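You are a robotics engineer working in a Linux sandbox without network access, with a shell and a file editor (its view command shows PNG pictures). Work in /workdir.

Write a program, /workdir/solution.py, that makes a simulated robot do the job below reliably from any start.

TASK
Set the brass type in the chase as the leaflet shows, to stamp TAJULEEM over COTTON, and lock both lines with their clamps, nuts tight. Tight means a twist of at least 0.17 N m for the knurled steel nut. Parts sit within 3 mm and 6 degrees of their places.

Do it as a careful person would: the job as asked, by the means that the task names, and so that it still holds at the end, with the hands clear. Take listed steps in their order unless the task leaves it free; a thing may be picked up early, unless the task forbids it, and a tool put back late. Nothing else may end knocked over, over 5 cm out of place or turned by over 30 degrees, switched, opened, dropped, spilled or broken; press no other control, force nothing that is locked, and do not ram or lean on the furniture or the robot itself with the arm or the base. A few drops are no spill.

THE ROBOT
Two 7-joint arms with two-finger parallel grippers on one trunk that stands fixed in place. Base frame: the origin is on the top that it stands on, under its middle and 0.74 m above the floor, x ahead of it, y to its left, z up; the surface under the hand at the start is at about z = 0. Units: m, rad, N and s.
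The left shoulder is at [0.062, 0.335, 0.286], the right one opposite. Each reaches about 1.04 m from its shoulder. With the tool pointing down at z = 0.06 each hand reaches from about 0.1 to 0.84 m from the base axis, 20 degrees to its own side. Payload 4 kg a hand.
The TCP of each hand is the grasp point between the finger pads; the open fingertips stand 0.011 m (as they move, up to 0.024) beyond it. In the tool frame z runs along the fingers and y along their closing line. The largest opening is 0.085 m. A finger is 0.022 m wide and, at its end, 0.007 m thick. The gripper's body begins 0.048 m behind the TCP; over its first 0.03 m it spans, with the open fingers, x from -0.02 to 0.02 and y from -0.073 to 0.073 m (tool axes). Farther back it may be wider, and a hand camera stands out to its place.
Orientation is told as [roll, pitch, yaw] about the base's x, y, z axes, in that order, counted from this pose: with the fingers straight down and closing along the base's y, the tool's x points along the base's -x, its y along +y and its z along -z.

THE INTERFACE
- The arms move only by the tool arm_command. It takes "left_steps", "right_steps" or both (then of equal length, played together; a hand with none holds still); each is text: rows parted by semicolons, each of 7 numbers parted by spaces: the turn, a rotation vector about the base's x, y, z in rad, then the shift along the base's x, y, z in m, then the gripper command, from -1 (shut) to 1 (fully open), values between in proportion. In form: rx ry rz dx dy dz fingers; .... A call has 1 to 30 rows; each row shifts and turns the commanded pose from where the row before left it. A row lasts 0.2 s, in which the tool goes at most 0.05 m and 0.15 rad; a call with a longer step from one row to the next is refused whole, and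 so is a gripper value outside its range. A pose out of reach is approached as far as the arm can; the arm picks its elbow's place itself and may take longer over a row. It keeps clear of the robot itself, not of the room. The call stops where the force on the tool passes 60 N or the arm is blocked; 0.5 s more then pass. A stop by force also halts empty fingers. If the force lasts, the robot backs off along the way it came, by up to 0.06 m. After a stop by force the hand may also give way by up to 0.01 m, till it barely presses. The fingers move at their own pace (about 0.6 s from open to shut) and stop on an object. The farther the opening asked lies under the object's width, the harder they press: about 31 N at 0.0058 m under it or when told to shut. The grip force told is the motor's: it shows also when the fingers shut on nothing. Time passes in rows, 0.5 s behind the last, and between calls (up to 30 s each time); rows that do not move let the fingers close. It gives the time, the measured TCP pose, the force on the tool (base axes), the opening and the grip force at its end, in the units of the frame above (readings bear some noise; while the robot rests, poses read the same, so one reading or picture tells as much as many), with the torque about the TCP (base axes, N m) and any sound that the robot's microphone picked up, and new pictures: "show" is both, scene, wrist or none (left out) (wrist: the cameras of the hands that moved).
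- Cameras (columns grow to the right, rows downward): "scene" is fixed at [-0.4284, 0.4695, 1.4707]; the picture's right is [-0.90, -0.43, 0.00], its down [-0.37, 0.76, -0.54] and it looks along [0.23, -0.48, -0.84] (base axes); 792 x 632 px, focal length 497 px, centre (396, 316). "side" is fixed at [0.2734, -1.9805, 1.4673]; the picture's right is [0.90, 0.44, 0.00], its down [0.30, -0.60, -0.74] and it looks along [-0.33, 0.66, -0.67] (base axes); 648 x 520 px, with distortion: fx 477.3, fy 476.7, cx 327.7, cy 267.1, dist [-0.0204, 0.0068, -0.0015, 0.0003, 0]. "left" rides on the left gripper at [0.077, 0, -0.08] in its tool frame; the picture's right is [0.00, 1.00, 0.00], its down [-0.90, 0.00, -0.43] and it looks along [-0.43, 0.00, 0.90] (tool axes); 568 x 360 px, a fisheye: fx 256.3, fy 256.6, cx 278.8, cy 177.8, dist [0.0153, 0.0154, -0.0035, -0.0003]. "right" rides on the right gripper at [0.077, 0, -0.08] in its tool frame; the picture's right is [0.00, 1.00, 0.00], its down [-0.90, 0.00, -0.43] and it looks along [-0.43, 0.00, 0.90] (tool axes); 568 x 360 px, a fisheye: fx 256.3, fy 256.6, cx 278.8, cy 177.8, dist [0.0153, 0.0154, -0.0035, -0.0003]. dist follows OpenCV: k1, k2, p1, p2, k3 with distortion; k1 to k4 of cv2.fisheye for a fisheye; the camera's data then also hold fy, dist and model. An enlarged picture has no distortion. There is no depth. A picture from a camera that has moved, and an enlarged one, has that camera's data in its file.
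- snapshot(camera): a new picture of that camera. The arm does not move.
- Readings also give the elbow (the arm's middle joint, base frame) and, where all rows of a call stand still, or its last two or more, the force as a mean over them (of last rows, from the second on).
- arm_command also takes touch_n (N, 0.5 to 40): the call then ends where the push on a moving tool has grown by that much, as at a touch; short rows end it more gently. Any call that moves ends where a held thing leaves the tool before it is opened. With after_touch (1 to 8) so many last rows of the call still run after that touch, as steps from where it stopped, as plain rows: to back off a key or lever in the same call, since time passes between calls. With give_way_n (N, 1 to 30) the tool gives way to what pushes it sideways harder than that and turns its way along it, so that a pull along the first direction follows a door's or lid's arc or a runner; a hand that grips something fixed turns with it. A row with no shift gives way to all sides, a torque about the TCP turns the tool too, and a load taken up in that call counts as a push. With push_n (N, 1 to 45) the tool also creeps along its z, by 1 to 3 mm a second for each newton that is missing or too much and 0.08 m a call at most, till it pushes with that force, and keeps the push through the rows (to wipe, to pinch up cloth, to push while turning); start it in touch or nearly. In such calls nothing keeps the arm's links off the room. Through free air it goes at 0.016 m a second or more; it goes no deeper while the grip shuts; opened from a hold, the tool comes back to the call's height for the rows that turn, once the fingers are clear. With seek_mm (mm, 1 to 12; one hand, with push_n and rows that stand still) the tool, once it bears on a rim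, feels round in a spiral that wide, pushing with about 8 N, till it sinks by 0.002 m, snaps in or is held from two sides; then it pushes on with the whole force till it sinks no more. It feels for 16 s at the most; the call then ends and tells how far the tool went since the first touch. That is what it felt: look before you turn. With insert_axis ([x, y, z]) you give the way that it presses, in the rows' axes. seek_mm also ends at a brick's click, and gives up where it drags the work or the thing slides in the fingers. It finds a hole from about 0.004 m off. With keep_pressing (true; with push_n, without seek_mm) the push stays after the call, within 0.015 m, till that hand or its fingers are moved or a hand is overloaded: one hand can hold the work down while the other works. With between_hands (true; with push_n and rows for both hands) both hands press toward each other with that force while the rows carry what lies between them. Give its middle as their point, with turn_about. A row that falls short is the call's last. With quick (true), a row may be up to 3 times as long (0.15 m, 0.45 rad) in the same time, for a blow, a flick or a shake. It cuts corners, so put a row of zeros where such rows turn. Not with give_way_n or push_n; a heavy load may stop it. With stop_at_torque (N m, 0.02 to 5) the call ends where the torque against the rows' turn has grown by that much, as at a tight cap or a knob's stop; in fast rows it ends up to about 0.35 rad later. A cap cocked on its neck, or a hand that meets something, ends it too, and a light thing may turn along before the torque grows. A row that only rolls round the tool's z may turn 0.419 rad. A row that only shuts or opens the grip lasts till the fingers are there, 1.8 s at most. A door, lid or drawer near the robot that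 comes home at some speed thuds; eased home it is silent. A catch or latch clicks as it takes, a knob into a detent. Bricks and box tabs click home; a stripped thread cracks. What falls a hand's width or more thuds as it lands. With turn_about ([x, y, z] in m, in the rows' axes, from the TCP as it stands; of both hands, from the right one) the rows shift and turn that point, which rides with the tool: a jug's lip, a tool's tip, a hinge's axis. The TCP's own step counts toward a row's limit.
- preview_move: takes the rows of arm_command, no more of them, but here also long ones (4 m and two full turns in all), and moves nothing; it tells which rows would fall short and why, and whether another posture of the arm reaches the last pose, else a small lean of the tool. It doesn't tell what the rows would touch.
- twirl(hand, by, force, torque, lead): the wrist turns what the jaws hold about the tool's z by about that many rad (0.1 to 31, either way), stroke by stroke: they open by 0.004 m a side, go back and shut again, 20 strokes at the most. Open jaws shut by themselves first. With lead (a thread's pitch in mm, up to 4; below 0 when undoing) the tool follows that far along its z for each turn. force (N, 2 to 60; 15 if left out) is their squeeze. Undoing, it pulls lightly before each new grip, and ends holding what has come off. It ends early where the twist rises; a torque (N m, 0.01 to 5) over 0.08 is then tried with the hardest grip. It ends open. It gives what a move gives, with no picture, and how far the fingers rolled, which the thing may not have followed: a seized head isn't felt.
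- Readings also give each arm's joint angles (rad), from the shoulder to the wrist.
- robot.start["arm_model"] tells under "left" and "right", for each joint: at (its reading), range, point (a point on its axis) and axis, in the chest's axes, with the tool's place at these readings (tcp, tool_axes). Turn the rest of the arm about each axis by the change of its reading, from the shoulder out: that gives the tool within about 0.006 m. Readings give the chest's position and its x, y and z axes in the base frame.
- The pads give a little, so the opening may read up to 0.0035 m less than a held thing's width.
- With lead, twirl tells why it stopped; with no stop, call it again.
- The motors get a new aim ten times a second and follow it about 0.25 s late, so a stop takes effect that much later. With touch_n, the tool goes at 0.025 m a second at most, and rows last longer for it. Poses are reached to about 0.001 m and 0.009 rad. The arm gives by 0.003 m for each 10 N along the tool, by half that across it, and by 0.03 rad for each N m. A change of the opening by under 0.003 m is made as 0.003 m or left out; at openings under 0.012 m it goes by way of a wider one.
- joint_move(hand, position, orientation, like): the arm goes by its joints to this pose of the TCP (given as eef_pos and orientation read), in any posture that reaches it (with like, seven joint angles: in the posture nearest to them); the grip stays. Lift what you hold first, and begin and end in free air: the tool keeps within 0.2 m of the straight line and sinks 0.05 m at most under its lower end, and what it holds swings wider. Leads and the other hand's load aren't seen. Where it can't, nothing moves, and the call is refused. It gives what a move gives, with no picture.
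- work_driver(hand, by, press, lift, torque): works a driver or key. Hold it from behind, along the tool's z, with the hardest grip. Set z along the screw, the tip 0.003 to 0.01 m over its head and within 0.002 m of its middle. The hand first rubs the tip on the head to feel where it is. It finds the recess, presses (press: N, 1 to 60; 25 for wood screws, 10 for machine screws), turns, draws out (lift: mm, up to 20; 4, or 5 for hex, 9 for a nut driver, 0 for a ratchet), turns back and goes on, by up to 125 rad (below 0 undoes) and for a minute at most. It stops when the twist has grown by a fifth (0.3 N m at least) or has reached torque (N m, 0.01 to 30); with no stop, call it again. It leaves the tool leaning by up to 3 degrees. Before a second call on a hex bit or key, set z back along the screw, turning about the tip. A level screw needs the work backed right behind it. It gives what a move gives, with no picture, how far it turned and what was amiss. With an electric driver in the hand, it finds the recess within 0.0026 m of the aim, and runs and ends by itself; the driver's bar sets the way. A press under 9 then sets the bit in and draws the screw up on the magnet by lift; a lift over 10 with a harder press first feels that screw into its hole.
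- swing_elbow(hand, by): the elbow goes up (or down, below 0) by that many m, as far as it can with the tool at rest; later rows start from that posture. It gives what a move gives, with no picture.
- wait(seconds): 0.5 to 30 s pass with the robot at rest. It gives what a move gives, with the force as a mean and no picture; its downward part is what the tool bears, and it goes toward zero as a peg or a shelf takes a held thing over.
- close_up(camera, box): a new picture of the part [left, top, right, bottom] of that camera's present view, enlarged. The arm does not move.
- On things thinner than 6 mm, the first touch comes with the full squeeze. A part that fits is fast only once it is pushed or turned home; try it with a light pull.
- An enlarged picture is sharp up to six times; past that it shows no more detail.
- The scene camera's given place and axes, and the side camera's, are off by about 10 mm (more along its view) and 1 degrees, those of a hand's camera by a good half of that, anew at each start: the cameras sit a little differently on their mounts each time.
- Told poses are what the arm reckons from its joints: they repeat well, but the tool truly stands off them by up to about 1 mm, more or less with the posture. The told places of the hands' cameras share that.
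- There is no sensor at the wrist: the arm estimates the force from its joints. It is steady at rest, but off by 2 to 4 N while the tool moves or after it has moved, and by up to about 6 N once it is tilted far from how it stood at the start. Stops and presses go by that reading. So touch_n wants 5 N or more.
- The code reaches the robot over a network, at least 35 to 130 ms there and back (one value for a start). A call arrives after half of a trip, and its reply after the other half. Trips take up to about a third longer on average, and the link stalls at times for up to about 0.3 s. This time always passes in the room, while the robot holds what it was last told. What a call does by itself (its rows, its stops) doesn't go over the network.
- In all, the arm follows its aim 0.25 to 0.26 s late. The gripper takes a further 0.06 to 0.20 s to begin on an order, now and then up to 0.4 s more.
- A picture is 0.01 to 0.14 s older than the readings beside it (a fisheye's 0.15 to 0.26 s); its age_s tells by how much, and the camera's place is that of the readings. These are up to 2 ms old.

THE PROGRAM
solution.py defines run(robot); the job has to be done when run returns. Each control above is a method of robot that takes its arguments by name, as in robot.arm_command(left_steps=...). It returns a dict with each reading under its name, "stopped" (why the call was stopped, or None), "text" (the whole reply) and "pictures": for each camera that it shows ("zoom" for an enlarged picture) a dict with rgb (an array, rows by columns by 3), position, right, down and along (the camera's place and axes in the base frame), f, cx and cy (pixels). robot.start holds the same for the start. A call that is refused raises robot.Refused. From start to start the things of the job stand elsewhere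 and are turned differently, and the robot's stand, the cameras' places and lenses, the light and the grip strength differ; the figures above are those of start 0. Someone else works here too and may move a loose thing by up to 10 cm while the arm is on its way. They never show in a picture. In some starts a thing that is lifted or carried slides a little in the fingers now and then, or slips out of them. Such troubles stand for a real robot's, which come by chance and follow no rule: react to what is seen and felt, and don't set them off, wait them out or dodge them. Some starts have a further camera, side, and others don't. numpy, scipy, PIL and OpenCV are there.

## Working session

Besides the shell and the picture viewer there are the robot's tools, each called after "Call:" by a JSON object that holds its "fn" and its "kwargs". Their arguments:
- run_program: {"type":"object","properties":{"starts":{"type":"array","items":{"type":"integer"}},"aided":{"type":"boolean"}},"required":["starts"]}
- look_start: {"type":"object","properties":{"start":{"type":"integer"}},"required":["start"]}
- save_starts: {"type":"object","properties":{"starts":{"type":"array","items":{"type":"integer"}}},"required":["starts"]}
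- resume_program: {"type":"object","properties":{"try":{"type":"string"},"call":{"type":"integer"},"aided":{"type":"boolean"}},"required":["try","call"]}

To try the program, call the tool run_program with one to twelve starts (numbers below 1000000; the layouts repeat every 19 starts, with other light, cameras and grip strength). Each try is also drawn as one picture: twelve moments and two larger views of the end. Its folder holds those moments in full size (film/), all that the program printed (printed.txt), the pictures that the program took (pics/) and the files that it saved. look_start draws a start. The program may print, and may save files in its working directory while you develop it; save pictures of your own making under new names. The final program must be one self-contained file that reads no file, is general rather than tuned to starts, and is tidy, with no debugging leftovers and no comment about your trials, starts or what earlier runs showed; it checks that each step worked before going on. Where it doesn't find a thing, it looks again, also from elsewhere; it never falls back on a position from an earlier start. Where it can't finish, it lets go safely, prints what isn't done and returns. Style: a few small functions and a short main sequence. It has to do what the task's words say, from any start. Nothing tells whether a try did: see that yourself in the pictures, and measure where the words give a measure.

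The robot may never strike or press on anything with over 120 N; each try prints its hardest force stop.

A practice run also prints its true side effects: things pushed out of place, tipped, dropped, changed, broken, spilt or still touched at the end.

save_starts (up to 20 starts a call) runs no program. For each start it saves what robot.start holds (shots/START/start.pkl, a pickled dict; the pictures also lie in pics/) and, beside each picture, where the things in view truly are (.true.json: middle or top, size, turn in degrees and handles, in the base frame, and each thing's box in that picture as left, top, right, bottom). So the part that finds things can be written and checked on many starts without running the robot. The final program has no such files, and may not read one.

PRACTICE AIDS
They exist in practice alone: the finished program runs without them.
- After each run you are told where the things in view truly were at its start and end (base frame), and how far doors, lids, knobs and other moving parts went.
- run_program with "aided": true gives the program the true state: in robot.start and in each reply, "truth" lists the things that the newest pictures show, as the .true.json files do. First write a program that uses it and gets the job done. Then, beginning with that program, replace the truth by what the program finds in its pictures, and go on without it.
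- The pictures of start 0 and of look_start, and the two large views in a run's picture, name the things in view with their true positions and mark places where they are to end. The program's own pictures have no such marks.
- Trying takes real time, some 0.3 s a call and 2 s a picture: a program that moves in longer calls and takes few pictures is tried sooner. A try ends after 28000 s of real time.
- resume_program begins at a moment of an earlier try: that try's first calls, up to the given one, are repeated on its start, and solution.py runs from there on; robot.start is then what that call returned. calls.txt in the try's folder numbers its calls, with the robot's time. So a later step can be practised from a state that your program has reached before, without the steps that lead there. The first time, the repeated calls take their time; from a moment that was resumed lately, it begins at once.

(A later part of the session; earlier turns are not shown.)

```bash
cd /workdir; cat src/a_base.py src/b_shapes.py src/c_arm.py
```

```text
"""Sets two lines of brass type in a chase and locks them with clamps and nuts."""
import collections
import contextlib
import functools
import itertools

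import cv2
import numpy as np
from scipy.spatial.transform import Rotation, Slerp

MM = 0.001
EX, EY, EZ = np.eye(3)
inv, norm = np.linalg.inv, np.linalg.norm


class Trouble(Exception):
    """A step did not work out; the message says how."""


class Stuck(Exception):
    """The job can't go on; the message says why."""


# ---------------------------------------------------------------- geometry

def frame(place=(0, 0, 0), turn=(0, 0, 0)):
    pose = np.eye(4)
    pose[:3, :3] = Rotation.from_rotvec(turn).as_matrix()
    pose[:3, 3] = place
    return pose


def moved(pose, points):
    return np.asarray(points) @ pose[:3, :3].T + pose[:3, 3]


def all_moved(poses, points):
    return np.einsum('nij,kj->nki', poses[:, :3, :3], points) + poses[:, None, :3, 3]


def turn_of(pose):
    return Rotation.from_matrix(pose[:3, :3]).as_rotvec()


def yaw_of(pose):
    return np.arctan2(pose[1, 0] - pose[0, 1], pose[0, 0] + pose[1, 1])


def wrapped(angle):
    return (angle + np.pi) % (2 * np.pi) - np.pi


def near(pose, other, distance, angle):
    between = inv(pose) @ other
    return norm(between[:3, 3]) < distance and norm(turn_of(between)) < angle


def grid(*axes):
    return np.stack(np.meshgrid(*axes, indexing='ij'), -1).reshape(-1, len(axes))


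def crosses(start, ends, boxes):
    """Tells for each end whether the line to it passes through one of the boxes."""
    t = (boxes[:, :, None] - start) / (ends - start + 1e-12)
    enter, leave = t.min(1).max(-1), t.max(1).min(-1)
    return ((enter < leave) & (enter < 1) & (leave > 0)).any(0)


def within(points, boxes, margin=0.0):
    points = points[..., None, :]
    return ((points > boxes[:, 0] - margin) & (points < boxes[:, 1] + margin)).all(-1).any(-1)


DOWN = frame(turn=np.pi * EY)


# ---------------------------------------------------------------- the things of the job, in mm

UNSEEN, BENCH, WOOD, STEEL, BLUE, BRASS, OTHER = range(7)
DEPTH, BODY, TYPE_HEIGHT = 20.8, 21.8, 23.3
CHANNEL, FLOOR, RAILS, STOP, STUD, STUD_TOP = 26.15, 7.1, 16.9, 87.5, -74.1, 28.4
HOLE, TAIL = -16.0, 10.8
# Width of each sort, and the outlines of its mirrored letter in tenths of a mm.
SORTS = {
    'T': (13.8, '-14,-75 -14,51 -57,51 -57,75 57,75 57,51 14,51 14,-75'),
    'A': (16.3, '-69,-75 -18,75 18,75 69,-75 40,-75 26,-37 -26,-37 -40,-75|20,-12 0,47 -20,-12'),
    'J': (11.2, '21,-70 5,-75 -14,-74 -28,-67 -39,-54 -44,-30 -44,75 10,75 10,51 -15,51 -16,-33 -12,-45 -3,-51 '
                '10,-46 18,-30 44,-34 37,-56'),
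    'U': (15.4, '-65,75 -34,75 -33,-28 -21,-45 0,-51 21,-45 33,-28 34,75 65,75 66,-23 57,-52 36,-69 0,-75 '
                '-36,-69 -57,-52 -66,-23'),
    'L': (12.3, '-50,-75 -50,-51 21,-51 21,75 50,75 50,-75'),
    'E': (13.0, '-54,-75 -54,-51 25,-51 25,-11 -44,-11 -44,13 25,13 25,51 -50,51 -50,75 54,75 54,-75'),
    'M': (19.3, '-85,-75 -85,75 -38,75 0,-32 38,75 85,75 85,-75 54,-75 54,39 13,-75 -13,-75 -54,39 -54,-75'),
    'C': (14.6, '-4,-75 -37,-68 -53,-54 -61,-32 -39,-24 -26,-45 -5,-51 17,-43 30,-22 33,5 27,33 14,48 -5,52 '
                '-26,45 -39,28 -61,37 -51,58 -32,71 -4,75 31,65 50,47 61,14 59,-20 48,-48 27,-68'),
    'O': (17.1, '0,75 30,70 54,54 69,30 74,0 69,-30 54,-54 30,-70 0,-75 -30,-70 -54,-54 -69,-30 -74,0 -69,30 '
                '-54,54 -30,70|0,51 23,45 38,26 42,0 38,-26 23,-45 0,-51 -23,-45 -38,-26 -42,0 -38,26 -23,45'),
    'N': (15.8, '-68,-75 -68,75 -38,75 -38,-36 29,75 68,75 68,-75 38,-75 38,36 -29,-75')}


def loop(corners, z):
    return [(x, y, z) for x, y in [*corners, corners[0]]]


def oblong(half_x, half_y):
    return [(-half_x, -half_y), (half_x, -half_y), (half_x, half_y), (-half_x, half_y)]


def circle(x, y, radius, count=12):
    return [(x + radius * np.cos(a), y + radius * np.sin(a)) for a in np.arange(count) * 2 * np.pi / count]


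def box_lines(width, depth, height):
    corners = oblong(width / 2, depth / 2)
    return [loop(corners, 0), loop(corners, height)] + [[(*c, 0), (*c, height)] for c in corners]


class Shape:
    """A thing's solid blocks, the edges that show on it and the faces by which it is known."""

    def __init__(self, name, material, blocks, lines, step=1.5):
        self.name, self.material, self.blocks = name, material, np.array(blocks, float) * MM
        self.low, self.high = self.blocks[:, 0].min(0), self.blocks[:, 1].max(0)
        self.middle, self.size = (self.low + self.high) / 2, self.high - self.low
        self.core = self.blocks + np.array([[0.15 * MM], [-0.15 * MM]])
        self.corners = np.concatenate([grid(*block.T) for block in self.blocks])
        points, tangents = [], []
        for a, b in np.array([pair for line in lines for pair in zip(line, line[1:])], float):
            count = max(int(norm(b - a) / step), 1)
            points += [a + (b - a) * (i + 0.5) / count for i in range(count)]
            tangents += [(b - a) / norm(b - a)] * count
        self.points, self.tangents = np.array(points) * MM, np.array(tangents)
        cloud = grid(*[np.arange(low + 0.75 * MM, high, 1.5 * MM) for low, high in zip(self.low, self.high)])
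        self.cloud, self.step = cloud[within(cloud, self.blocks)], step
        self.faces, self.alike = [], [np.eye(4)]

    def with_face(self, outlines, place, turn=(0, 0, 0), half=None):
        """Adds a face: light outlines on a dark ground of the given half size, or else a patch of the material."""
        self.faces.append(Face(self, outlines, frame(np.multiply(place, MM), np.radians(turn)), half))
        return self

    def same_when_turned(self, *turns):
        self.alike += [frame(self.middle) @ frame(turn=np.radians(turn)) @ frame(-self.middle) for turn in turns]
        return self


class Face:
    PIXEL = 0.5

    def __init__(self, shape, outlines, pose, half):
        self.shape, self.pose, self.lettered = shape, pose, half is not None
        self.height = -moved(inv(pose), shape.corners)[:, 2].min()
        self.half = np.int32(np.divide(half or np.abs(outlines[0]).max(0) + 2.5, self.PIXEL))
        size = 2 * self.half + 1
        fine = np.zeros(4 * size[::-1], np.float32)
        cv2.fillPoly(fine, [np.int32(np.round(4 * (np.divide(o, self.PIXEL) + self.half) + 1.5)) for o in outlines], 1)
        pattern = cv2.GaussianBlur(cv2.resize(fine, size, interpolation=cv2.INTER_AREA), (0, 0), 0.8)
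        self.pattern = (pattern - pattern.mean()) / (pattern.std() * pattern.size)


def box_shape(name, material, width, depth, height, lines=()):
    blocks = [[(-width / 2, -depth / 2, 0), (width / 2, depth / 2, height)]]
    return Shape(name, material, blocks, box_lines(width, depth, height) + list(lines))


def letter_shape(name):
    width, text = SORTS[name]
    outlines = [np.array([pair.split(',') for pair in part.split()], float) / 10 for part in text.split('|')]
    shape = box_shape(name, BRASS, width, DEPTH, BODY, [loop(o, TYPE_HEIGHT) for o in outlines])
    shape.with_face(outlines, (0, 0, TYPE_HEIGHT), half=(width / 2 - 0.2, DEPTH / 2 - 0.7))
    return shape.same_when_turned((0, 0, 180)) if name in 'ON' else shape


def block_shape(width, height):
    """A sort that has fallen over, so that its letter can't be read from above."""
    return box_shape('block', BRASS, width, BODY, height).with_face([oblong(width / 2, BODY / 2)], (0, 0, height))


def plain_shape(shape):
    """What shows of a part whichever way it lies: of a sort, only its body."""
    if shape.material != BRASS:
        return shape
    return block_shape(shape.size[0] / MM, DEPTH).same_when_turned((180, 0, 0), (0, 180, 0), (0, 0, 180))


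def spacer_shape(width=11.2, height=19.0):
    shape = box_shape('spacer', STEEL, width, DEPTH, height).same_when_turned((180, 0, 0), (0, 180, 0), (0, 0, 180))
    shape.with_face([oblong(width / 2, DEPTH / 2)], (0, 0, height))
    shape.with_face([oblong(width / 2, height / 2)], (0, DEPTH / 2, height / 2), (-90, 0, 0))
    return shape.with_face([oblong(height / 2, DEPTH / 2)], (width / 2, 0, height / 2), (0, 90, 0))


def clamp_shape(end=27.9, neck=14.0, height=20.0):
    y = DEPTH / 2
    side = [(-end, 0), (end - 2.5, 0), (end, 4.7), (end, height), (neck, height), (neck, TAIL), (-end, TAIL)]
    lines = [[(x, at, z) for x, z in side + side[:1]] for at in (-y, y)] + [[(x, -y, z), (x, y, z)] for x, z in side]
    lines += [loop(circle(HOLE, 0, 3.5), z) for z in (0, TAIL)]
    shape = Shape('clamp', BLUE, [[(-end, -y, 0), (end - 2.5, y, TAIL)], [(neck, -y, 4.7), (end, y, height)]], lines)
    for turn, z in [((0, 0, 0), TAIL), ((0, 0, 180), TAIL), ((180, 0, 0), 0), ((0, 180, 0), 0)]:
        shape.with_face([oblong(end, y)], (0, 0, z), turn)
    for sign in (-1, 1):
        outline = [(x, sign * (z - height / 2)) for x, z in side]
        shape.with_face([outline], (0, -sign * y, height / 2), (sign * 90, 0, 0))
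    return shape


def nut_shape(radius=12.1, height=10.0):
    rim, hole = circle(0, 0, radius, 36), circle(0, 0, 3.3)
    blocks = [[(-x, -y, 0), (x, y, height)] for x, y in circle(0, 0, radius, 24)[1:6:2]]
    shape = Shape('nut', STEEL, blocks, [loop(rim, 0), loop(rim, height), loop(hole, height)])
    shape.same_when_turned(*[(0, 0, angle) for angle in range(30, 360, 30)])
    shape.with_face([rim, hole], (0, 0, height))
    return shape.with_face([oblong(radius, height / 2)], (0, radius - 0.4, height / 2), (-90, 0, 0))


def chase_shape(end=99.2, side=49.3, half=10.9, bevel=1.1):
    blocks, lines = [[(-end, -side, 0), (end, side, FLOOR)]], []
    for low, high in [(-side - bevel, -CHANNEL - half), (half - CHANNEL, CHANNEL - half), (CHANNEL + half, side + bevel)]:
        blocks += [[(-end, max(low, -side), 0), (end, min(high, side), RAILS - bevel)]]
        lines += [loop([(x, y + (low + high) / 2) for x, y in oblong(end, (high - low) / 2 - bevel)], RAILS)]
        lines += [[(-STOP, y, z), (STOP, y, z)] for y in (low, high) if abs(y) < side for z in (FLOOR, RAILS - bevel)]
    for y in (-CHANNEL, CHANNEL):
        blocks += [[(low, y - half, 0), (high, y + half, RAILS)] for low, high in [(-end, -STOP), (STOP, end)]]
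        lines += [[(x, y - 9, RAILS), (x, y + 9, RAILS)] for x in (-end, -STOP, STOP, end)]
        lines += [[(x, y - 9, FLOOR), (x, y + 9, FLOOR)] for x in (-STOP, STOP)]
        blocks += [[(STUD - 2, y - 2, 0), (STUD + 2, y + 2, STUD_TOP)]]
        lines += [loop(circle(STUD, y, 2.35), STUD_TOP)]
    return Shape('chase', STEEL, blocks, lines, step=3).with_face([oblong(end, side)], (0, 0, RAILS))


CHASE = chase_shape()
SHAPES = {shape.name: shape for shape in [*map(letter_shape, SORTS), spacer_shape(), clamp_shape(), nut_shape()]}
BLOCKS = [block_shape(DEPTH, 11.2)] + [block_shape(width, DEPTH) for width in (11.2, 13, 15, 17, 19)]
FACES = [face for shape in [*SHAPES.values(), *BLOCKS] for face in shape.faces]


# ---------------------------------------------------------------- arms

UPPER_ARM, FOREARM, HAND = 0.42, 0.314, 0.31
LENS = np.array([0.077, 0, -0.08])
WIDEST = 0.085


def tip_reach(opening):
    """How far the fingertips stand beyond the TCP."""
    return np.interp(opening, [0.021, 0.03, 0.042, 0.06, WIDEST], [0.0243, 0.0236, 0.0223, 0.0188, 0.0107])


def finger_boxes(opening):
    y, z = opening / 2, tip_reach(opening)
    side = np.array([[[-0.011, y, z - 0.04], [0.011, y + 0.008, z]],
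                     [[-0.018, y + 0.004, -0.06], [0.018, max(y + 0.03, 0.06), z - 0.036]]])
    return np.concatenate([side, np.sort(side * [1, -1, 1], axis=1)])


def lean_and_yaw(pose):
    axis = np.cross(-EZ, pose[:3, 2])
    lean = axis / (norm(axis) + 1e-12) * np.arccos(np.clip(-pose[2, 2], -1, 1))
    return lean, yaw_of(frame(turn=-lean) @ pose @ DOWN)


class Arm:
    def __init__(self, robot, name):
        self.robot, self.name = robot, name
        model = robot.start['arm_model'][name]
        self.shoulder = np.add(robot.start['chest position'], model['point'][1])
        self.roll_sign = np.sign(np.dot(model['axis'][6], model['tool_axes'][2]))
        self.camera_fix, self.bench_colour = np.eye(4), np.float32([4.5, 4.66, 4.52])
        self.grip, self.parked, self.usable = WIDEST, False, True
        self.read(robot.start)
        self.aim = self.pose
        self.lens = robot.start['pictures'][name]
        self.mount = inv(self.pose) @ camera_pose(self.lens)

    def read(self, reply):
        name = self.name
        turn = Rotation.from_euler('xyz', reply[name + '_orientation']).as_rotvec()
        self.pose = frame(reply[name + '_eef_pos'], turn) @ DOWN
        self.opening = reply[name + '_grip_width']
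        self.force = np.array(reply[name + '_contact_force'])  # DEV
        self.twist = -self.pose[:3, 2] @ reply[name + '_wrist_torque']
        self.joints = reply[name + '_joint angles']
        self.roll = self.roll_sign * self.joints[6]
        return reply

    def wrist(self, poses):
        """Where the wrist is, counted from the shoulder."""
        return poses[..., :3, 3] - HAND * poses[..., :3, 2] - self.shoulder

    def posture(self, poses):
        """Stretch of the arm, bend of the wrist and roll of the hand, with the elbow up."""
        z, y, out = poses[..., :3, 2], poses[..., :3, 1], self.wrist(poses)
        stretch, radius = norm(out, axis=-1), norm(out[..., :2], axis=-1)
        cosine = (stretch ** 2 + FOREARM ** 2 - UPPER_ARM ** 2) / (2 * stretch * FOREARM)
        slope = np.arctan2(out[..., 2], radius) - np.arccos(np.clip(cosine, -1, 1))
        forearm = out * [1, 1, 0] * (np.cos(slope) / radius)[..., None] + np.sin(slope)[..., None] * EZ
        hinge = np.cross(z, forearm)
        bend = np.arccos(np.clip((z * forearm).sum(-1), -1, 1))
        return stretch, bend, np.arctan2((np.cross(hinge, y) * z).sum(-1), (y * hinge).sum(-1))

    def strain(self, poses):
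        """Near 0 for easy poses, 1 and more for poses out of reach."""
        stretch, bend, roll = self.posture(poses)
        room_to_rise = norm(np.maximum(self.wrist(poses), [-9, -9, 0]), axis=-1)
        return np.max([np.abs((stretch - 0.487) / 0.225) ** 6, np.maximum((0.487 - room_to_rise) / 0.22, 0) ** 6,
                       np.abs((bend - 1.1) / 0.88) ** 6, np.abs(roll / 2.9) ** 8], axis=0)

    def way(self, start, goal, winding=0):
        """Poses from start to goal that keep the wrist away from the shoulder."""
        s = np.linspace(0, 1, 80)[:, None]
        (lean0, yaw0), (lean1, yaw1) = lean_and_yaw(start), lean_and_yaw(goal)
        yaw = yaw0 + s * (wrapped(yaw1 - yaw0) + 2 * np.pi * winding)
        poses = np.tile(DOWN, (len(s), 1, 1))
        turns = Rotation.from_rotvec(lean0 + s * (lean1 - lean0)) * Rotation.from_rotvec(yaw * EZ)
        poses[:, :3, :3] = turns.as_matrix() @ DOWN[:3, :3]
        poses[:, :3, 3] = start[:3, 3] + s * (goal[:3, 3] - start[:3, 3])
        out = self.wrist(poses) * [1, 1, 0]
        radius = norm(out, axis=1, keepdims=True)
        least = radius[0] + s * (radius[-1] - radius[0])
        poses[:, :3, 3] += out * np.maximum(np.minimum(least, 0.29) / radius - 1, 0)
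        return poses

    def wound_way(self, start, goal, roll):
        """The way to goal on which the last joint stays clear of its ends, and its strain."""
        best = None
        for winding in (0, -1, 1):
            poses = self.way(start, goal, winding)
            rolls = np.unwrap(self.posture(poses)[2])
            rolls += 2 * np.pi * np.round((roll - rolls[0]) / (2 * np.pi))
            if best is None or abs(rolls[-1]) < best[0]:
                best = abs(rolls[-1]), poses
        return best[1]

    def steps(self, poses, pace):
        """Cuts a path that begins at the commanded pose into steps that the arm accepts."""
        poses = np.concatenate([[self.aim], poses])
        turns = Rotation.from_matrix(poses[:, :3, :3])
        length = np.maximum((turns[1:] * turns[:-1].inv()).magnitude() / 0.135,
                            norm(np.diff(poses[:, :3, 3], axis=0), axis=1) / pace)
        along = np.r_[0, np.cumsum(length + 1e-9)]
        cuts = np.linspace(0, along[-1], int(along[-1]) + 2)[1:]
        places = np.array([np.interp(cuts, along, p) for p in poses[:, :3, 3].T]).T
        return [frame(place, turn) for place, turn in zip(places, Slerp(along, turns)(cuts).as_rotvec())]

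    def command(self, steps, **options):
        """One call that goes through the steps; tells whether the hand came to the last."""
        fingers = np.clip(2 * self.grip / WIDEST - 1, -1, 1)
        rows = [(*turn_of(b @ inv(a)), *(b - a)[:3, 3], fingers) for a, b in zip([self.aim, *steps], steps)]
        text = ';'.join(' '.join(f'{value:.5f}' for value in row) for row in rows)
        reply = self.read(self.robot.arm_command(**{self.name + '_steps': text}, **options))
        arrived = not reply['stopped'] and near(self.pose, steps[-1], 0.01, 0.05)
        self.aim = steps[-1] if arrived else self.pose
        if self.grip == 0 and self.opening < 5 * MM:
            raise Trouble('the fingers are empty')
        return arrived

    def follow(self, poses, pace=0.045, rest=1, **options):
        steps = self.steps(poses, pace) + [poses[-1]] * rest
        return all(self.command(steps[first:first + 30], **options) for first in range(0, len(steps), 30))

    def feel(self, direction, distance):
        """Creeps on until the hand lags behind its aim; tells whether it met something within the distance."""
        for _ in range(round(distance / (1.2 * MM))):
            self.follow([frame(1.2 * MM * direction) @ self.aim])
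            if (self.aim - self.pose)[:3, 3] @ direction > 1.5 * MM:
                return True
        return False

    def settle(self, goal):
        """In free air: learns how far the hand rests from its aim, and makes up for a large miss."""
        for _ in range(2):
            if near(self.pose, goal, 1.3 * MM, 0.012) or not near(self.pose, goal, 0.04, 0.2):
                break
            self.aim = self.pose
            self.follow([goal], rest=2)
        miss = inv(self.aim) @ self.pose
        share = 0.3 if near(self.pose, goal, 2.5 * MM, 0.025) else 1
        self.aim = self.aim @ frame(share * miss[:3, 3], share * turn_of(miss))
        return share < 1

    def untwist(self, goal):
        """Goes by the joints to a high pose, with the elbow up and the wrist unwound."""
        angles = Rotation.from_matrix((goal @ DOWN)[:3, :3]).as_euler('xyz')
        with contextlib.suppress(self.robot.Refused):
            self.read(self.robot.joint_move(hand=self.name, position=goal[:3, 3].tolist(), orientation=angles.tolist(),
                                            like=[0, 0.1, 0, 1, 0, 1.3, 0]))
            self.aim = self.pose

        self.grip = opening
        self.command([self.aim])

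    def view(self, point=None, radius=0.0):
        """A picture from the hand: all of it, or enlarged round a point."""
        if point is None:
            return View(self, self.robot.snapshot(camera=self.name)['pictures'][self.name])
        lens, local = self.lens, moved(inv(self.pose @ self.mount @ self.camera_fix), point)
        middle, half = lens_pixels(lens, local), max(lens['f'] * np.arctan(radius / norm(local)), 30)
        size = lens['rgb'].shape[1::-1]
        low, high = np.clip(middle - half, 0, np.subtract(size, 40)), np.clip(middle + half, 40, size)
        reply = self.robot.close_up(camera=self.name, box=[int(v) for v in (*low, *high)])
        return View(self, reply['pictures']['zoom'])
```

```bash
cd /workdir; cat src/d_view.py src/e_fit.py src/e_parts.py src/e_qfallen.py
```

```text
# ---------------------------------------------------------------- pictures

# Log ratios of red and of blue to green, counted from those of the bench.
TINTS = [(BENCH, 0, 0), (STEEL, 0.14, 0.12), (STEEL, 0.13, 0.22), (STEEL, 0.2, 0.05),
         (BLUE, -0.08, 0.43), (BLUE, -0.02, 0.3), (WOOD, 0.32, -0.08), (WOOD, 0.37, -0.19), (WOOD, 0.43, -0.33),
         (BRASS, 0.23, -0.24), (BRASS, 0.2, -0.5), (BRASS, 0.3, -0.55), (BRASS, 0.3, -0.85), (BRASS, 0.6, -1.1),
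         (OTHER, 0.8, 0.05), (OTHER, 0.47, -0.56)]


def camera_pose(picture):
    pose = frame(picture['position'])
    pose[:3, :3] = Rotation.from_matrix(np.c_[picture['right'], picture['down'], picture['along']]).as_matrix()
    return pose


def lens_pixels(picture, local):
    """Where points, given in the camera's frame, show in the picture."""
    if picture.get('model') == 'fisheye':
        side = np.hypot(local[..., :1], local[..., 1:2]) + 1e-9
        angle = np.arctan2(side, local[..., 2:])
        scale = angle * (1 + sum(k * angle ** (2 * i + 2) for i, k in enumerate(picture['dist']))) / side
    else:
        scale = 1 / np.maximum(local[..., 2:], 1e-4)
    return local[..., :2] * scale * [picture['f'], picture.get('fy', picture['f'])] + [picture['cx'], picture['cy']]


def sampled(image, pixels, mode=cv2.INTER_LINEAR):
    flat = np.clip(pixels.reshape(-1, 2), -9, 9999).astype(np.float32)
    padded = np.resize(flat, (len(flat) // 1024 + 1, 1024, 2))
    values = cv2.remap(image, padded, None, mode).reshape(-1, *image.shape[2:])
    return values[:len(flat)].reshape(pixels.shape[:-1] + image.shape[2:])


class View:
    def __init__(self, arm, picture):
        self.arm, self.picture, self.told = arm, picture, camera_pose(picture)
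        self.tool, self.fingers = arm.pose, finger_boxes(arm.opening)
        rgb = cv2.GaussianBlur(picture['rgb'].astype(np.float32), (0, 0), 0.8)
        self.image = np.log(rgb + 10)
        red, green, blue = cv2.split(self.image)
        greenish = (green - red > 0.08) & (green - blue > -0.03) & (green > 3.7)
        if greenish.mean() > 0.03:
            arm.bench_colour = np.median(self.image[greenish], axis=0)
        red, green, blue = cv2.split(self.image - arm.bench_colour)
        self.light, self.red, self.blue = green, red - green, blue - green
        nearest = np.argmin([(self.red - r) ** 2 + (self.blue - b) ** 2 for _, r, b in TINTS], axis=0)
        self.material = np.uint8([material for material, _, _ in TINTS])[nearest]

    @property
    def pose(self):
        return self.told @ self.arm.camera_fix

    def on_level(self, point, height):
        """Where the line of sight through a point reaches a height."""
        eye = self.pose[:3, 3]
        return eye + (point - eye) * (height - eye[2]) / (point[2] - eye[2])

    def pixels(self, points):
        return lens_pixels(self.picture, moved(inv(self.pose), points))

    def at(self, image, points):
        return sampled(image, self.pixels(points))

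    def material_at(self, points):
        return sampled(self.material, self.pixels(points), cv2.INTER_NEAREST)

    def lowness(self):
        """2 where the bench shows, 1 where a tray does, 0 for all else."""
        width = int(2.5 * MM * self.picture['f'] / self.pose[2, 3]) | 1
        lowness = np.uint8(2 * (self.material == BENCH) + (self.material == WOOD))
        return cv2.morphologyEx(lowness, cv2.MORPH_CLOSE, np.ones((width, width)))


def plan_points(pose, half_x, half_y, step):
    """Points of a pose's xy plane, as rows and columns."""
    xs, ys = (np.arange(-round(half / step), round(half / step) + 1) * step for half in (half_x, half_y))
    return moved(pose, grid(ys, xs, [0.0])[:, [1, 0, 2]]).reshape(len(ys), len(xs), 3)


# ---------------------------------------------------------------- fitting shapes to pictures

def showing(view, pose, shape, covers=()):
    """Which of a shape's edge points the view can see."""
    eye, points = view.pose[:3, 3], moved(pose, shape.points)
    size = view.image.shape[1::-1]
    seen = (np.abs(view.pixels(points) - np.divide(size, 2)) < np.divide(size, 2) - 8).all(1)
    for place, blocks in [(pose, shape.core), (view.tool, view.fingers), *((c.pose, c.shape.blocks) for c in covers)]:
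        seen &= ~crosses(moved(inv(place), eye), moved(inv(place), points), blocks)
    return seen


def edge_marks(view, pose, shape, blur, covers=()):
    """For each visible edge point, the nearest edge in the picture and how distinct it is."""
    seen = showing(view, pose, shape, covers)
    points = moved(pose, shape.points[seen])
    pixels = view.pixels(points)
    along = view.pixels(points + MM * shape.tangents[seen] @ pose[:3, :3].T) - pixels
    along /= norm(along, axis=1, keepdims=True) + 1e-9
    across = along[:, ::-1] * [1, -1]
    scale = view.picture['f'] / moved(inv(view.pose), points)[:, 2]
    width = np.maximum(blur * scale, 1.0)
    steps = np.linspace(-2.5, 2.5, 17)
    line = pixels[:, None] + across[:, None] * (width[:, None] * steps)[..., None]
    profile = sum(sampled(view.image, line + along[:, None] * k) for k in (-1.5, 0, 1.5)) / 3
    steps = (steps[1:] + steps[:-1]) / 2
    energy = (np.diff(profile, axis=1) ** 2).sum(-1) * np.exp(-steps ** 2 / 2)
    total = energy.sum(1) + 1e-9
    target = pixels + across * (width * (energy @ steps) / total)[:, None]
    return shape.points[seen], across / scale[:, None], target, total / (total + 0.002)


def edge_share(view, pose, shape, covers=()):
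    """How much of the shape's visible edges the picture bears out."""
    points, across, target, trust = edge_marks(view, pose, shape, 0.3 * MM, covers)
    miss = ((view.pixels(moved(pose, points)) - target) * across).sum(1)
    return (trust * np.exp(-(miss / (0.2 * MM)) ** 2)).sum() / (len(points) + 1)


def align(shape, views, placed, spread, blurs, covers=()):
    """Finds the numbers x for which the shape's edges meet those in the views.

    placed(x, view) gives the shape's pose as that view reckons it; spread is the size that x may have.
    """
    x = np.zeros(len(spread))
    for blur in np.multiply(blurs, MM):
        marks = [edge_marks(view, placed(x, view), shape, blur, covers) for view in views]

        def misses(y):
            return np.concatenate([((view.pixels(moved(placed(y, view), points)) - target) * across).sum(1) / blur
                                   for view, (points, across, target, _) in zip(views, marks)])

        trust = 0.1 * np.concatenate([mark[3] for mark in marks])
        miss = misses(x)
        slope = np.array([misses(x + 1e-3 * step) - miss for step in np.diag(spread)]).T / 1e-3
        step = np.zeros(len(x))
        for _ in range(4):
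            weighed = slope.T * trust / (1 + (2 * (miss + slope @ step)) ** 2)
            step = -np.linalg.solve(weighed @ slope + np.eye(len(x)), weighed @ miss + x / spread)
        x = x + step * spread
    return x


# ---------------------------------------------------------------- finding the parts

BENCH_TOP = 1 * MM
SURE = 0.6    # least score of a fit that is believed
# How far a fit may shift and turn a part, along and about the part's own axes.
LOOSE = np.array([3 * MM, 3 * MM, 3 * MM, 0.2, 0.2, 0.2])
SLIGHT = np.array([2 * MM, 2 * MM, 2 * MM, 0.004, 0.004, 0.004])
GRIPPED = np.array([2 * MM, 1 * MM, 3 * MM, 0.01, 0.2, 0.01])


class Part:
    """A shape at a pose, known by one of its faces."""

    def __init__(self, face, pose, score=0.0, views=()):
        self.face, self.shape, self.name = face, face.shape, face.shape.name
        self.pose, self.score, self.views, self.fallen = pose, score, list(views), False

    @property
    def middle(self):
        return moved(self.pose, self.shape.middle)

    def rank(self):
        """A letter that reads well comes before a plain patch, and one that reads badly after it."""
        return -self.score - (self.score - 0.76) * self.face.lettered

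    def at(self, pose):
        return Part(self.face, pose)


def outside(parts, points, margin=0.0):
    return ~np.any([within(moved(inv(part.pose), points), part.shape.blocks, margin) for part in parts], axis=0)


def match(face, view, plane, reach, turns=1):
    """The best place and turn, on a plane, for a face's pattern in a picture."""
    pixel = face.PIXEL * MM
    room = face.half + round(reach / pixel)
    radius = int(norm(room)) + 1
    image = view.light if face.lettered else np.float32(view.material == face.shape.material)
    flat = cv2.GaussianBlur(view.at(image, plan_points(plane, radius * pixel, radius * pixel, pixel)), (0, 0), 0.8)
    found = []
    for angle in np.arange(turns) * 2 * np.pi / turns:
        turn = frame(turn=angle * EZ)
        warp = np.c_[turn[:2, :2], radius - turn[:2, :2] @ room]
        patch = cv2.warpAffine(flat, warp, 2 * room + 1, flags=cv2.INTER_LINEAR | cv2.WARP_INVERSE_MAP)
        inner = np.s_[face.half[1]:-face.half[1], face.half[0]:-face.half[0]]
        mean, square = (cv2.blur(values, 2 * face.half + 1)[inner] for values in (patch, patch ** 2))
        scores = cv2.matchTemplate(patch, face.pattern, cv2.TM_CCORR) / np.sqrt(square - mean ** 2 + 0.01)
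        _, score, _, corner = cv2.minMaxLoc(scores)
        found.append((score, angle, *(corner + face.half - room) * pixel))
    score, angle, x, y = max(found)
    return Part(face, plane @ frame(turn=angle * EZ) @ frame([x, y, 0]) @ inv(face.pose), score)


def guesses(view, point, faces, reach):
    """Which of some faces a patch, seen from above at a point, may be: the likeliest first."""
    found = [match(face, view, frame(view.on_level(point, face.height + 4 * MM)), reach, turns=60) for face in faces]
    return sorted(found, key=Part.rank)


def spot(view, middle, radius, wanted, covers):
    """The parts that show in a picture from above round a point, other than the covered ones."""
    points = plan_points(frame([*middle[:2], 0.018]), radius, radius, MM / 2)
    shown, found = view.material.copy(), []
    for part in covers:
        corners = moved(part.pose, part.shape.corners + 2 * MM * np.sign(part.shape.corners - part.shape.middle))
        hull = cv2.fillConvexPoly(np.zeros_like(shown), cv2.convexHull(np.int32(view.pixels(corners))), 1)
        shown[(hull > 0) & ((shown == STEEL) | (shown == part.shape.material))] = UNSEEN
    materials = sampled(shown, view.pixels(points), cv2.INTER_NEAREST)
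    for material, faces in wanted.items():
        mask = cv2.morphologyEx(np.uint8(materials == material), cv2.MORPH_OPEN, np.ones((3, 3)))
        mask = cv2.morphologyEx(mask, cv2.MORPH_CLOSE, np.ones((5, 5)))
        _, _, sizes, centres = cv2.connectedComponentsWithStats(mask)
        for size, (column, row) in zip(sizes[1:], np.int32(centres[1:])):
            if 150 < size[4] < 8000 and max(size[2:4]) < 150:
                found.append(guesses(view, points[row, column], faces, 12 * MM)[0])
    return distinct([part for part in found if part.rank() < -0.65])


def distinct(parts):
    """Keeps the best of the sightings of each thing."""
    kept = []
    for part in sorted(parts, key=Part.rank):
        if all(norm((part.middle - other.middle)[:2]) > 16 * MM for other in kept):
            kept.append(part)
    return kept


def fitted(part, views, spread=LOOSE, covers=(), on_bench=True, shake=0.8 * MM):
    """The part moved so that its edges meet those in the views, and rated by how well they do."""
    shape, face = part.shape, part.face
    centre = part.pose @ frame(shape.middle)

    def placed(x, view):
        shift = np.r_[0, 0, 0, x[6:]].reshape(-1, 3)[views.index(view)]
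        return frame(shift) @ centre @ frame(x[:3], x[3:6]) @ frame(-shape.middle)

    spread = np.r_[spread, np.full(3 * len(views) - 3, shake)]
    x = align(shape, views, placed, spread, (1.5, 1.5, 1, 1, 0.6, 0.6, 0.4, 0.3, 0.25), covers)
    poses = [placed(x, view) for view in views]
    edges = np.mean([edge_share(view, pose, shape, covers) for view, pose in zip(views, poses)])
    patterns = [match(face, view, pose @ face.pose, MM / 2).score for view, pose in zip(views, poses)
                if (face.lettered or on_bench) and faces_camera(pose @ face.pose, view)]
    score = (edges + max(patterns, default=edges - 0.2)) / 2 if face.lettered or on_bench else edges
    return Part(face, poses[0], score, views)


def faces_camera(plane, view):
    sight = (view.pose - plane)[:3, 3]
    return plane[:3, 2] @ sight > 0.3 * norm(sight)


def settled(part):
    """A part that is nearly flat on the bench is taken to be quite so."""
    up = part.pose[2, :3]
    axis = np.round(up)
    if up @ axis < 0.992 or abs(norm(axis) - 1) > 0.1:
        return part
    pose = frame(turn=np.cross(part.pose[:3, :3] @ axis, EZ)) @ part.pose
    pose[:3, 3] += part.middle - moved(pose, part.shape.middle)
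    gap = moved(pose, part.shape.corners)[:, 2].min() - BENCH_TOP
    if gap < 4 * MM:
        top = moved(pose, part.face.pose[:3, 3])
        part.pose = frame(part.views[0].on_level(top, top[2] - gap) - top) @ pose
    return part


def identify(views, point, faces):
    """The part that two close pictures show at a point; the first is taken from above."""
    found = guesses(views[0], point, faces, 12 * MM)
    tried = []
    for guess in found[:6]:
        if guess.score > 0.5 and guess.rank() < found[0].rank() + 0.15:
            top = guess.pose @ guess.face.pose
            heights = guess.face.height + np.arange(1, 26, 2) * MM
            planes = [frame(views[0].on_level(top[:3, 3], z), turn_of(top)) for z in heights]
            best = np.argmax([match(guess.face, views[1], plane, MM).score for plane in planes])
            for k in {best} if guess.shape.material == BRASS else {best, 0, 4}:
                tried.append(settled(fitted(Part(guess.face, planes[k] @ inv(guess.face.pose)), views)))
    return max(tried, key=lambda part: part.score, default=None)


def sides(block):
    """The planes of a fallen sort's four upright sides."""
    for angle in np.arange(4) * np.pi / 2:
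        side = frame(turn=angle * EZ)
        out = np.abs(side[:3, 0]) @ block.shape.size / 2 + 0.7 * MM
        yield block.pose @ side @ frame([out, 0, block.shape.high[2] - 8 * MM], np.pi / 2 * EY)


def read_sides(block, view, faces):
    """The sort that a block is, if a picture shows its letter on one side."""
    found = [match(face, view, plane, 7 * MM, turns=4)
             for plane in sides(block) if faces_camera(plane, view) for face in faces if face.lettered]
    found = [part for part in sorted(found, key=Part.rank)[:5] if part.score > 0.55]
    tried = [fitted(fitted(part, [view]), block.views + [view]) for part in found]
    return max([settled(part) for part in tried if part.score > SURE], key=lambda part: part.score, default=None)


# ---------------------------------------------------------------- finding a part that lies any way up

BINS = 12    # directions of edges that are told apart


def edge_maps(image):
    """For each direction, how plainly an edge runs that way near each point; at half the picture's size."""
    dx, dy = (cv2.Sobel(image, -1, *order).reshape(*image.shape[:2], -1) / 8 for order in [(1, 0), (0, 1)])
    xx, xy, yy = (cv2.GaussianBlur((a * b).sum(-1), (0, 0), 0.8) for a, b in [(dx, dx), (dx, dy), (dy, dy)])
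    maps = [((s * s * xx - 2 * s * c * xy + c * c * yy) / (xx + yy + 5e-5)) ** 8
            for c, s in np.float32(circle(0, 0, 1, 2 * BINS)[:BINS])]
    return np.array([cv2.GaussianBlur(cv2.dilate(values, np.ones((3, 3))), (0, 0), 1)[::2, ::2] for values in maps])


def edge_pixels(view, pose, shape, seen):
    """Where some of a shape's edge points show, and the edge's run at each."""
    points = moved(pose, shape.points[seen])
    pixels = view.pixels(points)
    return pixels, view.pixels(points + MM * shape.tangents[seen] @ pose[:3, :3].T) - pixels


def bin_of(angles):
    return np.int32(np.round(angles * BINS / np.pi)) % BINS


def new_edges(view, known):
    """Edge maps of a picture, with the edges of the known parts toned down."""
    drawing = np.zeros(view.image.shape[:2], np.uint8)
    for part in known:
        seen = showing(view, part.pose, part.shape, [other for other in known if other is not part])
        pixels, runs = edge_pixels(view, part.pose, part.shape, seen)
        lines = np.stack([pixels - part.shape.step / 2 * runs, pixels + part.shape.step / 2 * runs], 1)
        cv2.polylines(drawing, np.int32(16 * lines), False, 255, 1, cv2.LINE_AA, 4)
    return edge_maps(view.image) * (1 - 0.75 * edge_maps(cv2.GaussianBlur(drawing / np.float32(255), (0, 0), 0.8)))


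def outlook_turns(shape, count=340):
    """Turns that show a shape from every side that makes a difference."""
    heights, angles = 1 - (2 * np.arange(count) + 1) / count, np.arange(count) * 2.39996
    sights = np.c_[np.sqrt(1 - heights ** 2)[:, None] * np.c_[np.cos(angles), np.sin(angles)], heights]
    firsts = np.argmax([sights @ pose[:3, :3] @ [0.8, 0.5, 0.3] for pose in shape.alike], axis=0) == 0
    turns = [Rotation.align_vectors([EZ], [sight])[0].as_rotvec() for sight in sights[firsts]]
    return [frame(turn=turn) @ frame(-shape.middle) for turn in turns]


def map_cells(view, maps, points):
    """The columns and the rows of a view's edge maps at which points show."""
    return np.moveaxis(np.clip(np.int32(view.pixels(points) / 2 + 0.5), 0, np.subtract(maps.shape[:0:-1], 1)), -1, 0)


def outline_matches(view, maps, shape, area):
    """Poses, with the middle at one of the area's points, in which the shape's edges meet new ones in one picture."""
    depth, (columns, rows) = np.median(moved(inv(view.pose), area)[:, 2]), map_cells(view, maps, area)
    scale = view.picture['f'] / depth / 2
    edge = int(0.6 * scale * norm(shape.size)) + 3
    levels = np.pad(np.uint8(4.5 * maps), [(0, 0), (edge, edge), (edge, edge)])[:, rows.min():, columns.min():]
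    rows, columns = rows - rows.min(), columns - columns.min()
    windows = np.lib.stride_tricks.sliding_window_view(levels, (rows.max() + 1, columns.max() + 1), (1, 2))
    found = []
    for turn in outlook_turns(shape):
        seen = np.flatnonzero(~crosses(moved(inv(turn), -depth * EZ), shape.points, shape.core))
        seen = seen[np.linspace(0, len(seen) - 1, 48).astype(int)]
        points, runs = moved(turn, shape.points[seen]), shape.tangents[seen] @ turn[:2, :3].T
        offsets = scale * (points[:, 0] + 1j * points[:, 1]) * depth / (depth + points[:, 2])
        for angle in np.arange(4 * BINS) * np.pi / (2 * BINS):
            at = offsets * np.exp(1j * angle) + (edge + 0.5) * (1 + 1j)
            bins = bin_of(np.arctan2(runs[:, 1], runs[:, 0]) + angle)
            sums = windows[bins, np.int32(at.imag), np.int32(at.real)].sum(0, dtype=np.uint8)[rows, columns]
            found.append((int(sums.max()), sums.argmax(), angle, turn))
    for _, index, angle, turn in sorted(found, key=lambda item: -item[0])[:200]:
        ray = moved(inv(view.pose), area[index])
        yield view.pose @ frame(ray, np.cross(EZ, ray / norm(ray))) @ frame(turn=angle * EZ) @ turn


def edge_support(views, maps, shape, pose, shifts):
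    """How much of the shape's edges lie on new edges in the pictures, for each of some shifts of its pose."""
    shares = []
    for view, values in zip(views, maps):
        seen = showing(view, pose, shape)
        runs = edge_pixels(view, pose, shape, seen)[1]
        columns, rows = map_cells(view, values, moved(pose, shape.points[seen]) + shifts[:, None])
        shares.append(values[bin_of(np.arctan2(runs[:, 1], runs[:, 0])), rows, columns].sum(1) / (seen.sum() + 10))
    return np.mean(shares, axis=0)


def locate(shape, views, known, area):
    """The likeliest pose of a shape that lies over an area, among known parts, from pictures of several sides."""
    maps = [new_edges(view, known) for view in views]
    inside = shape.cloud[within(shape.cloud, shape.blocks, -2 * MM)][::5]

    def rated(pose, shifts):
        apart = np.mean(outside(known, moved(pose, inside) + shifts[:, None]), axis=-1) > 0.92
        support = edge_support(views, maps, shape, pose, shifts) * apart
        return Part(shape.faces[0], frame(shifts[support.argmax()]) @ pose, support.max())

    tries = []
    for view, values in zip(views, maps):
        for pose in outline_matches(view, values, shape, area):
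            middle = moved(pose, shape.middle)
            tries.append(rated(pose, np.array([view.on_level(middle, z) - middle for z in np.arange(6, 46, 1.5) * MM])))
    parts = [fitted(part, views, covers=known, on_bench=False, shake=0.2 * MM) for part in sorted(tries, key=Part.rank)[:20]]
    for part in parts:
        part.score = (part.score + rated(part.pose, np.zeros((1, 3))).score) / 2
    return min(parts, key=Part.rank)
```

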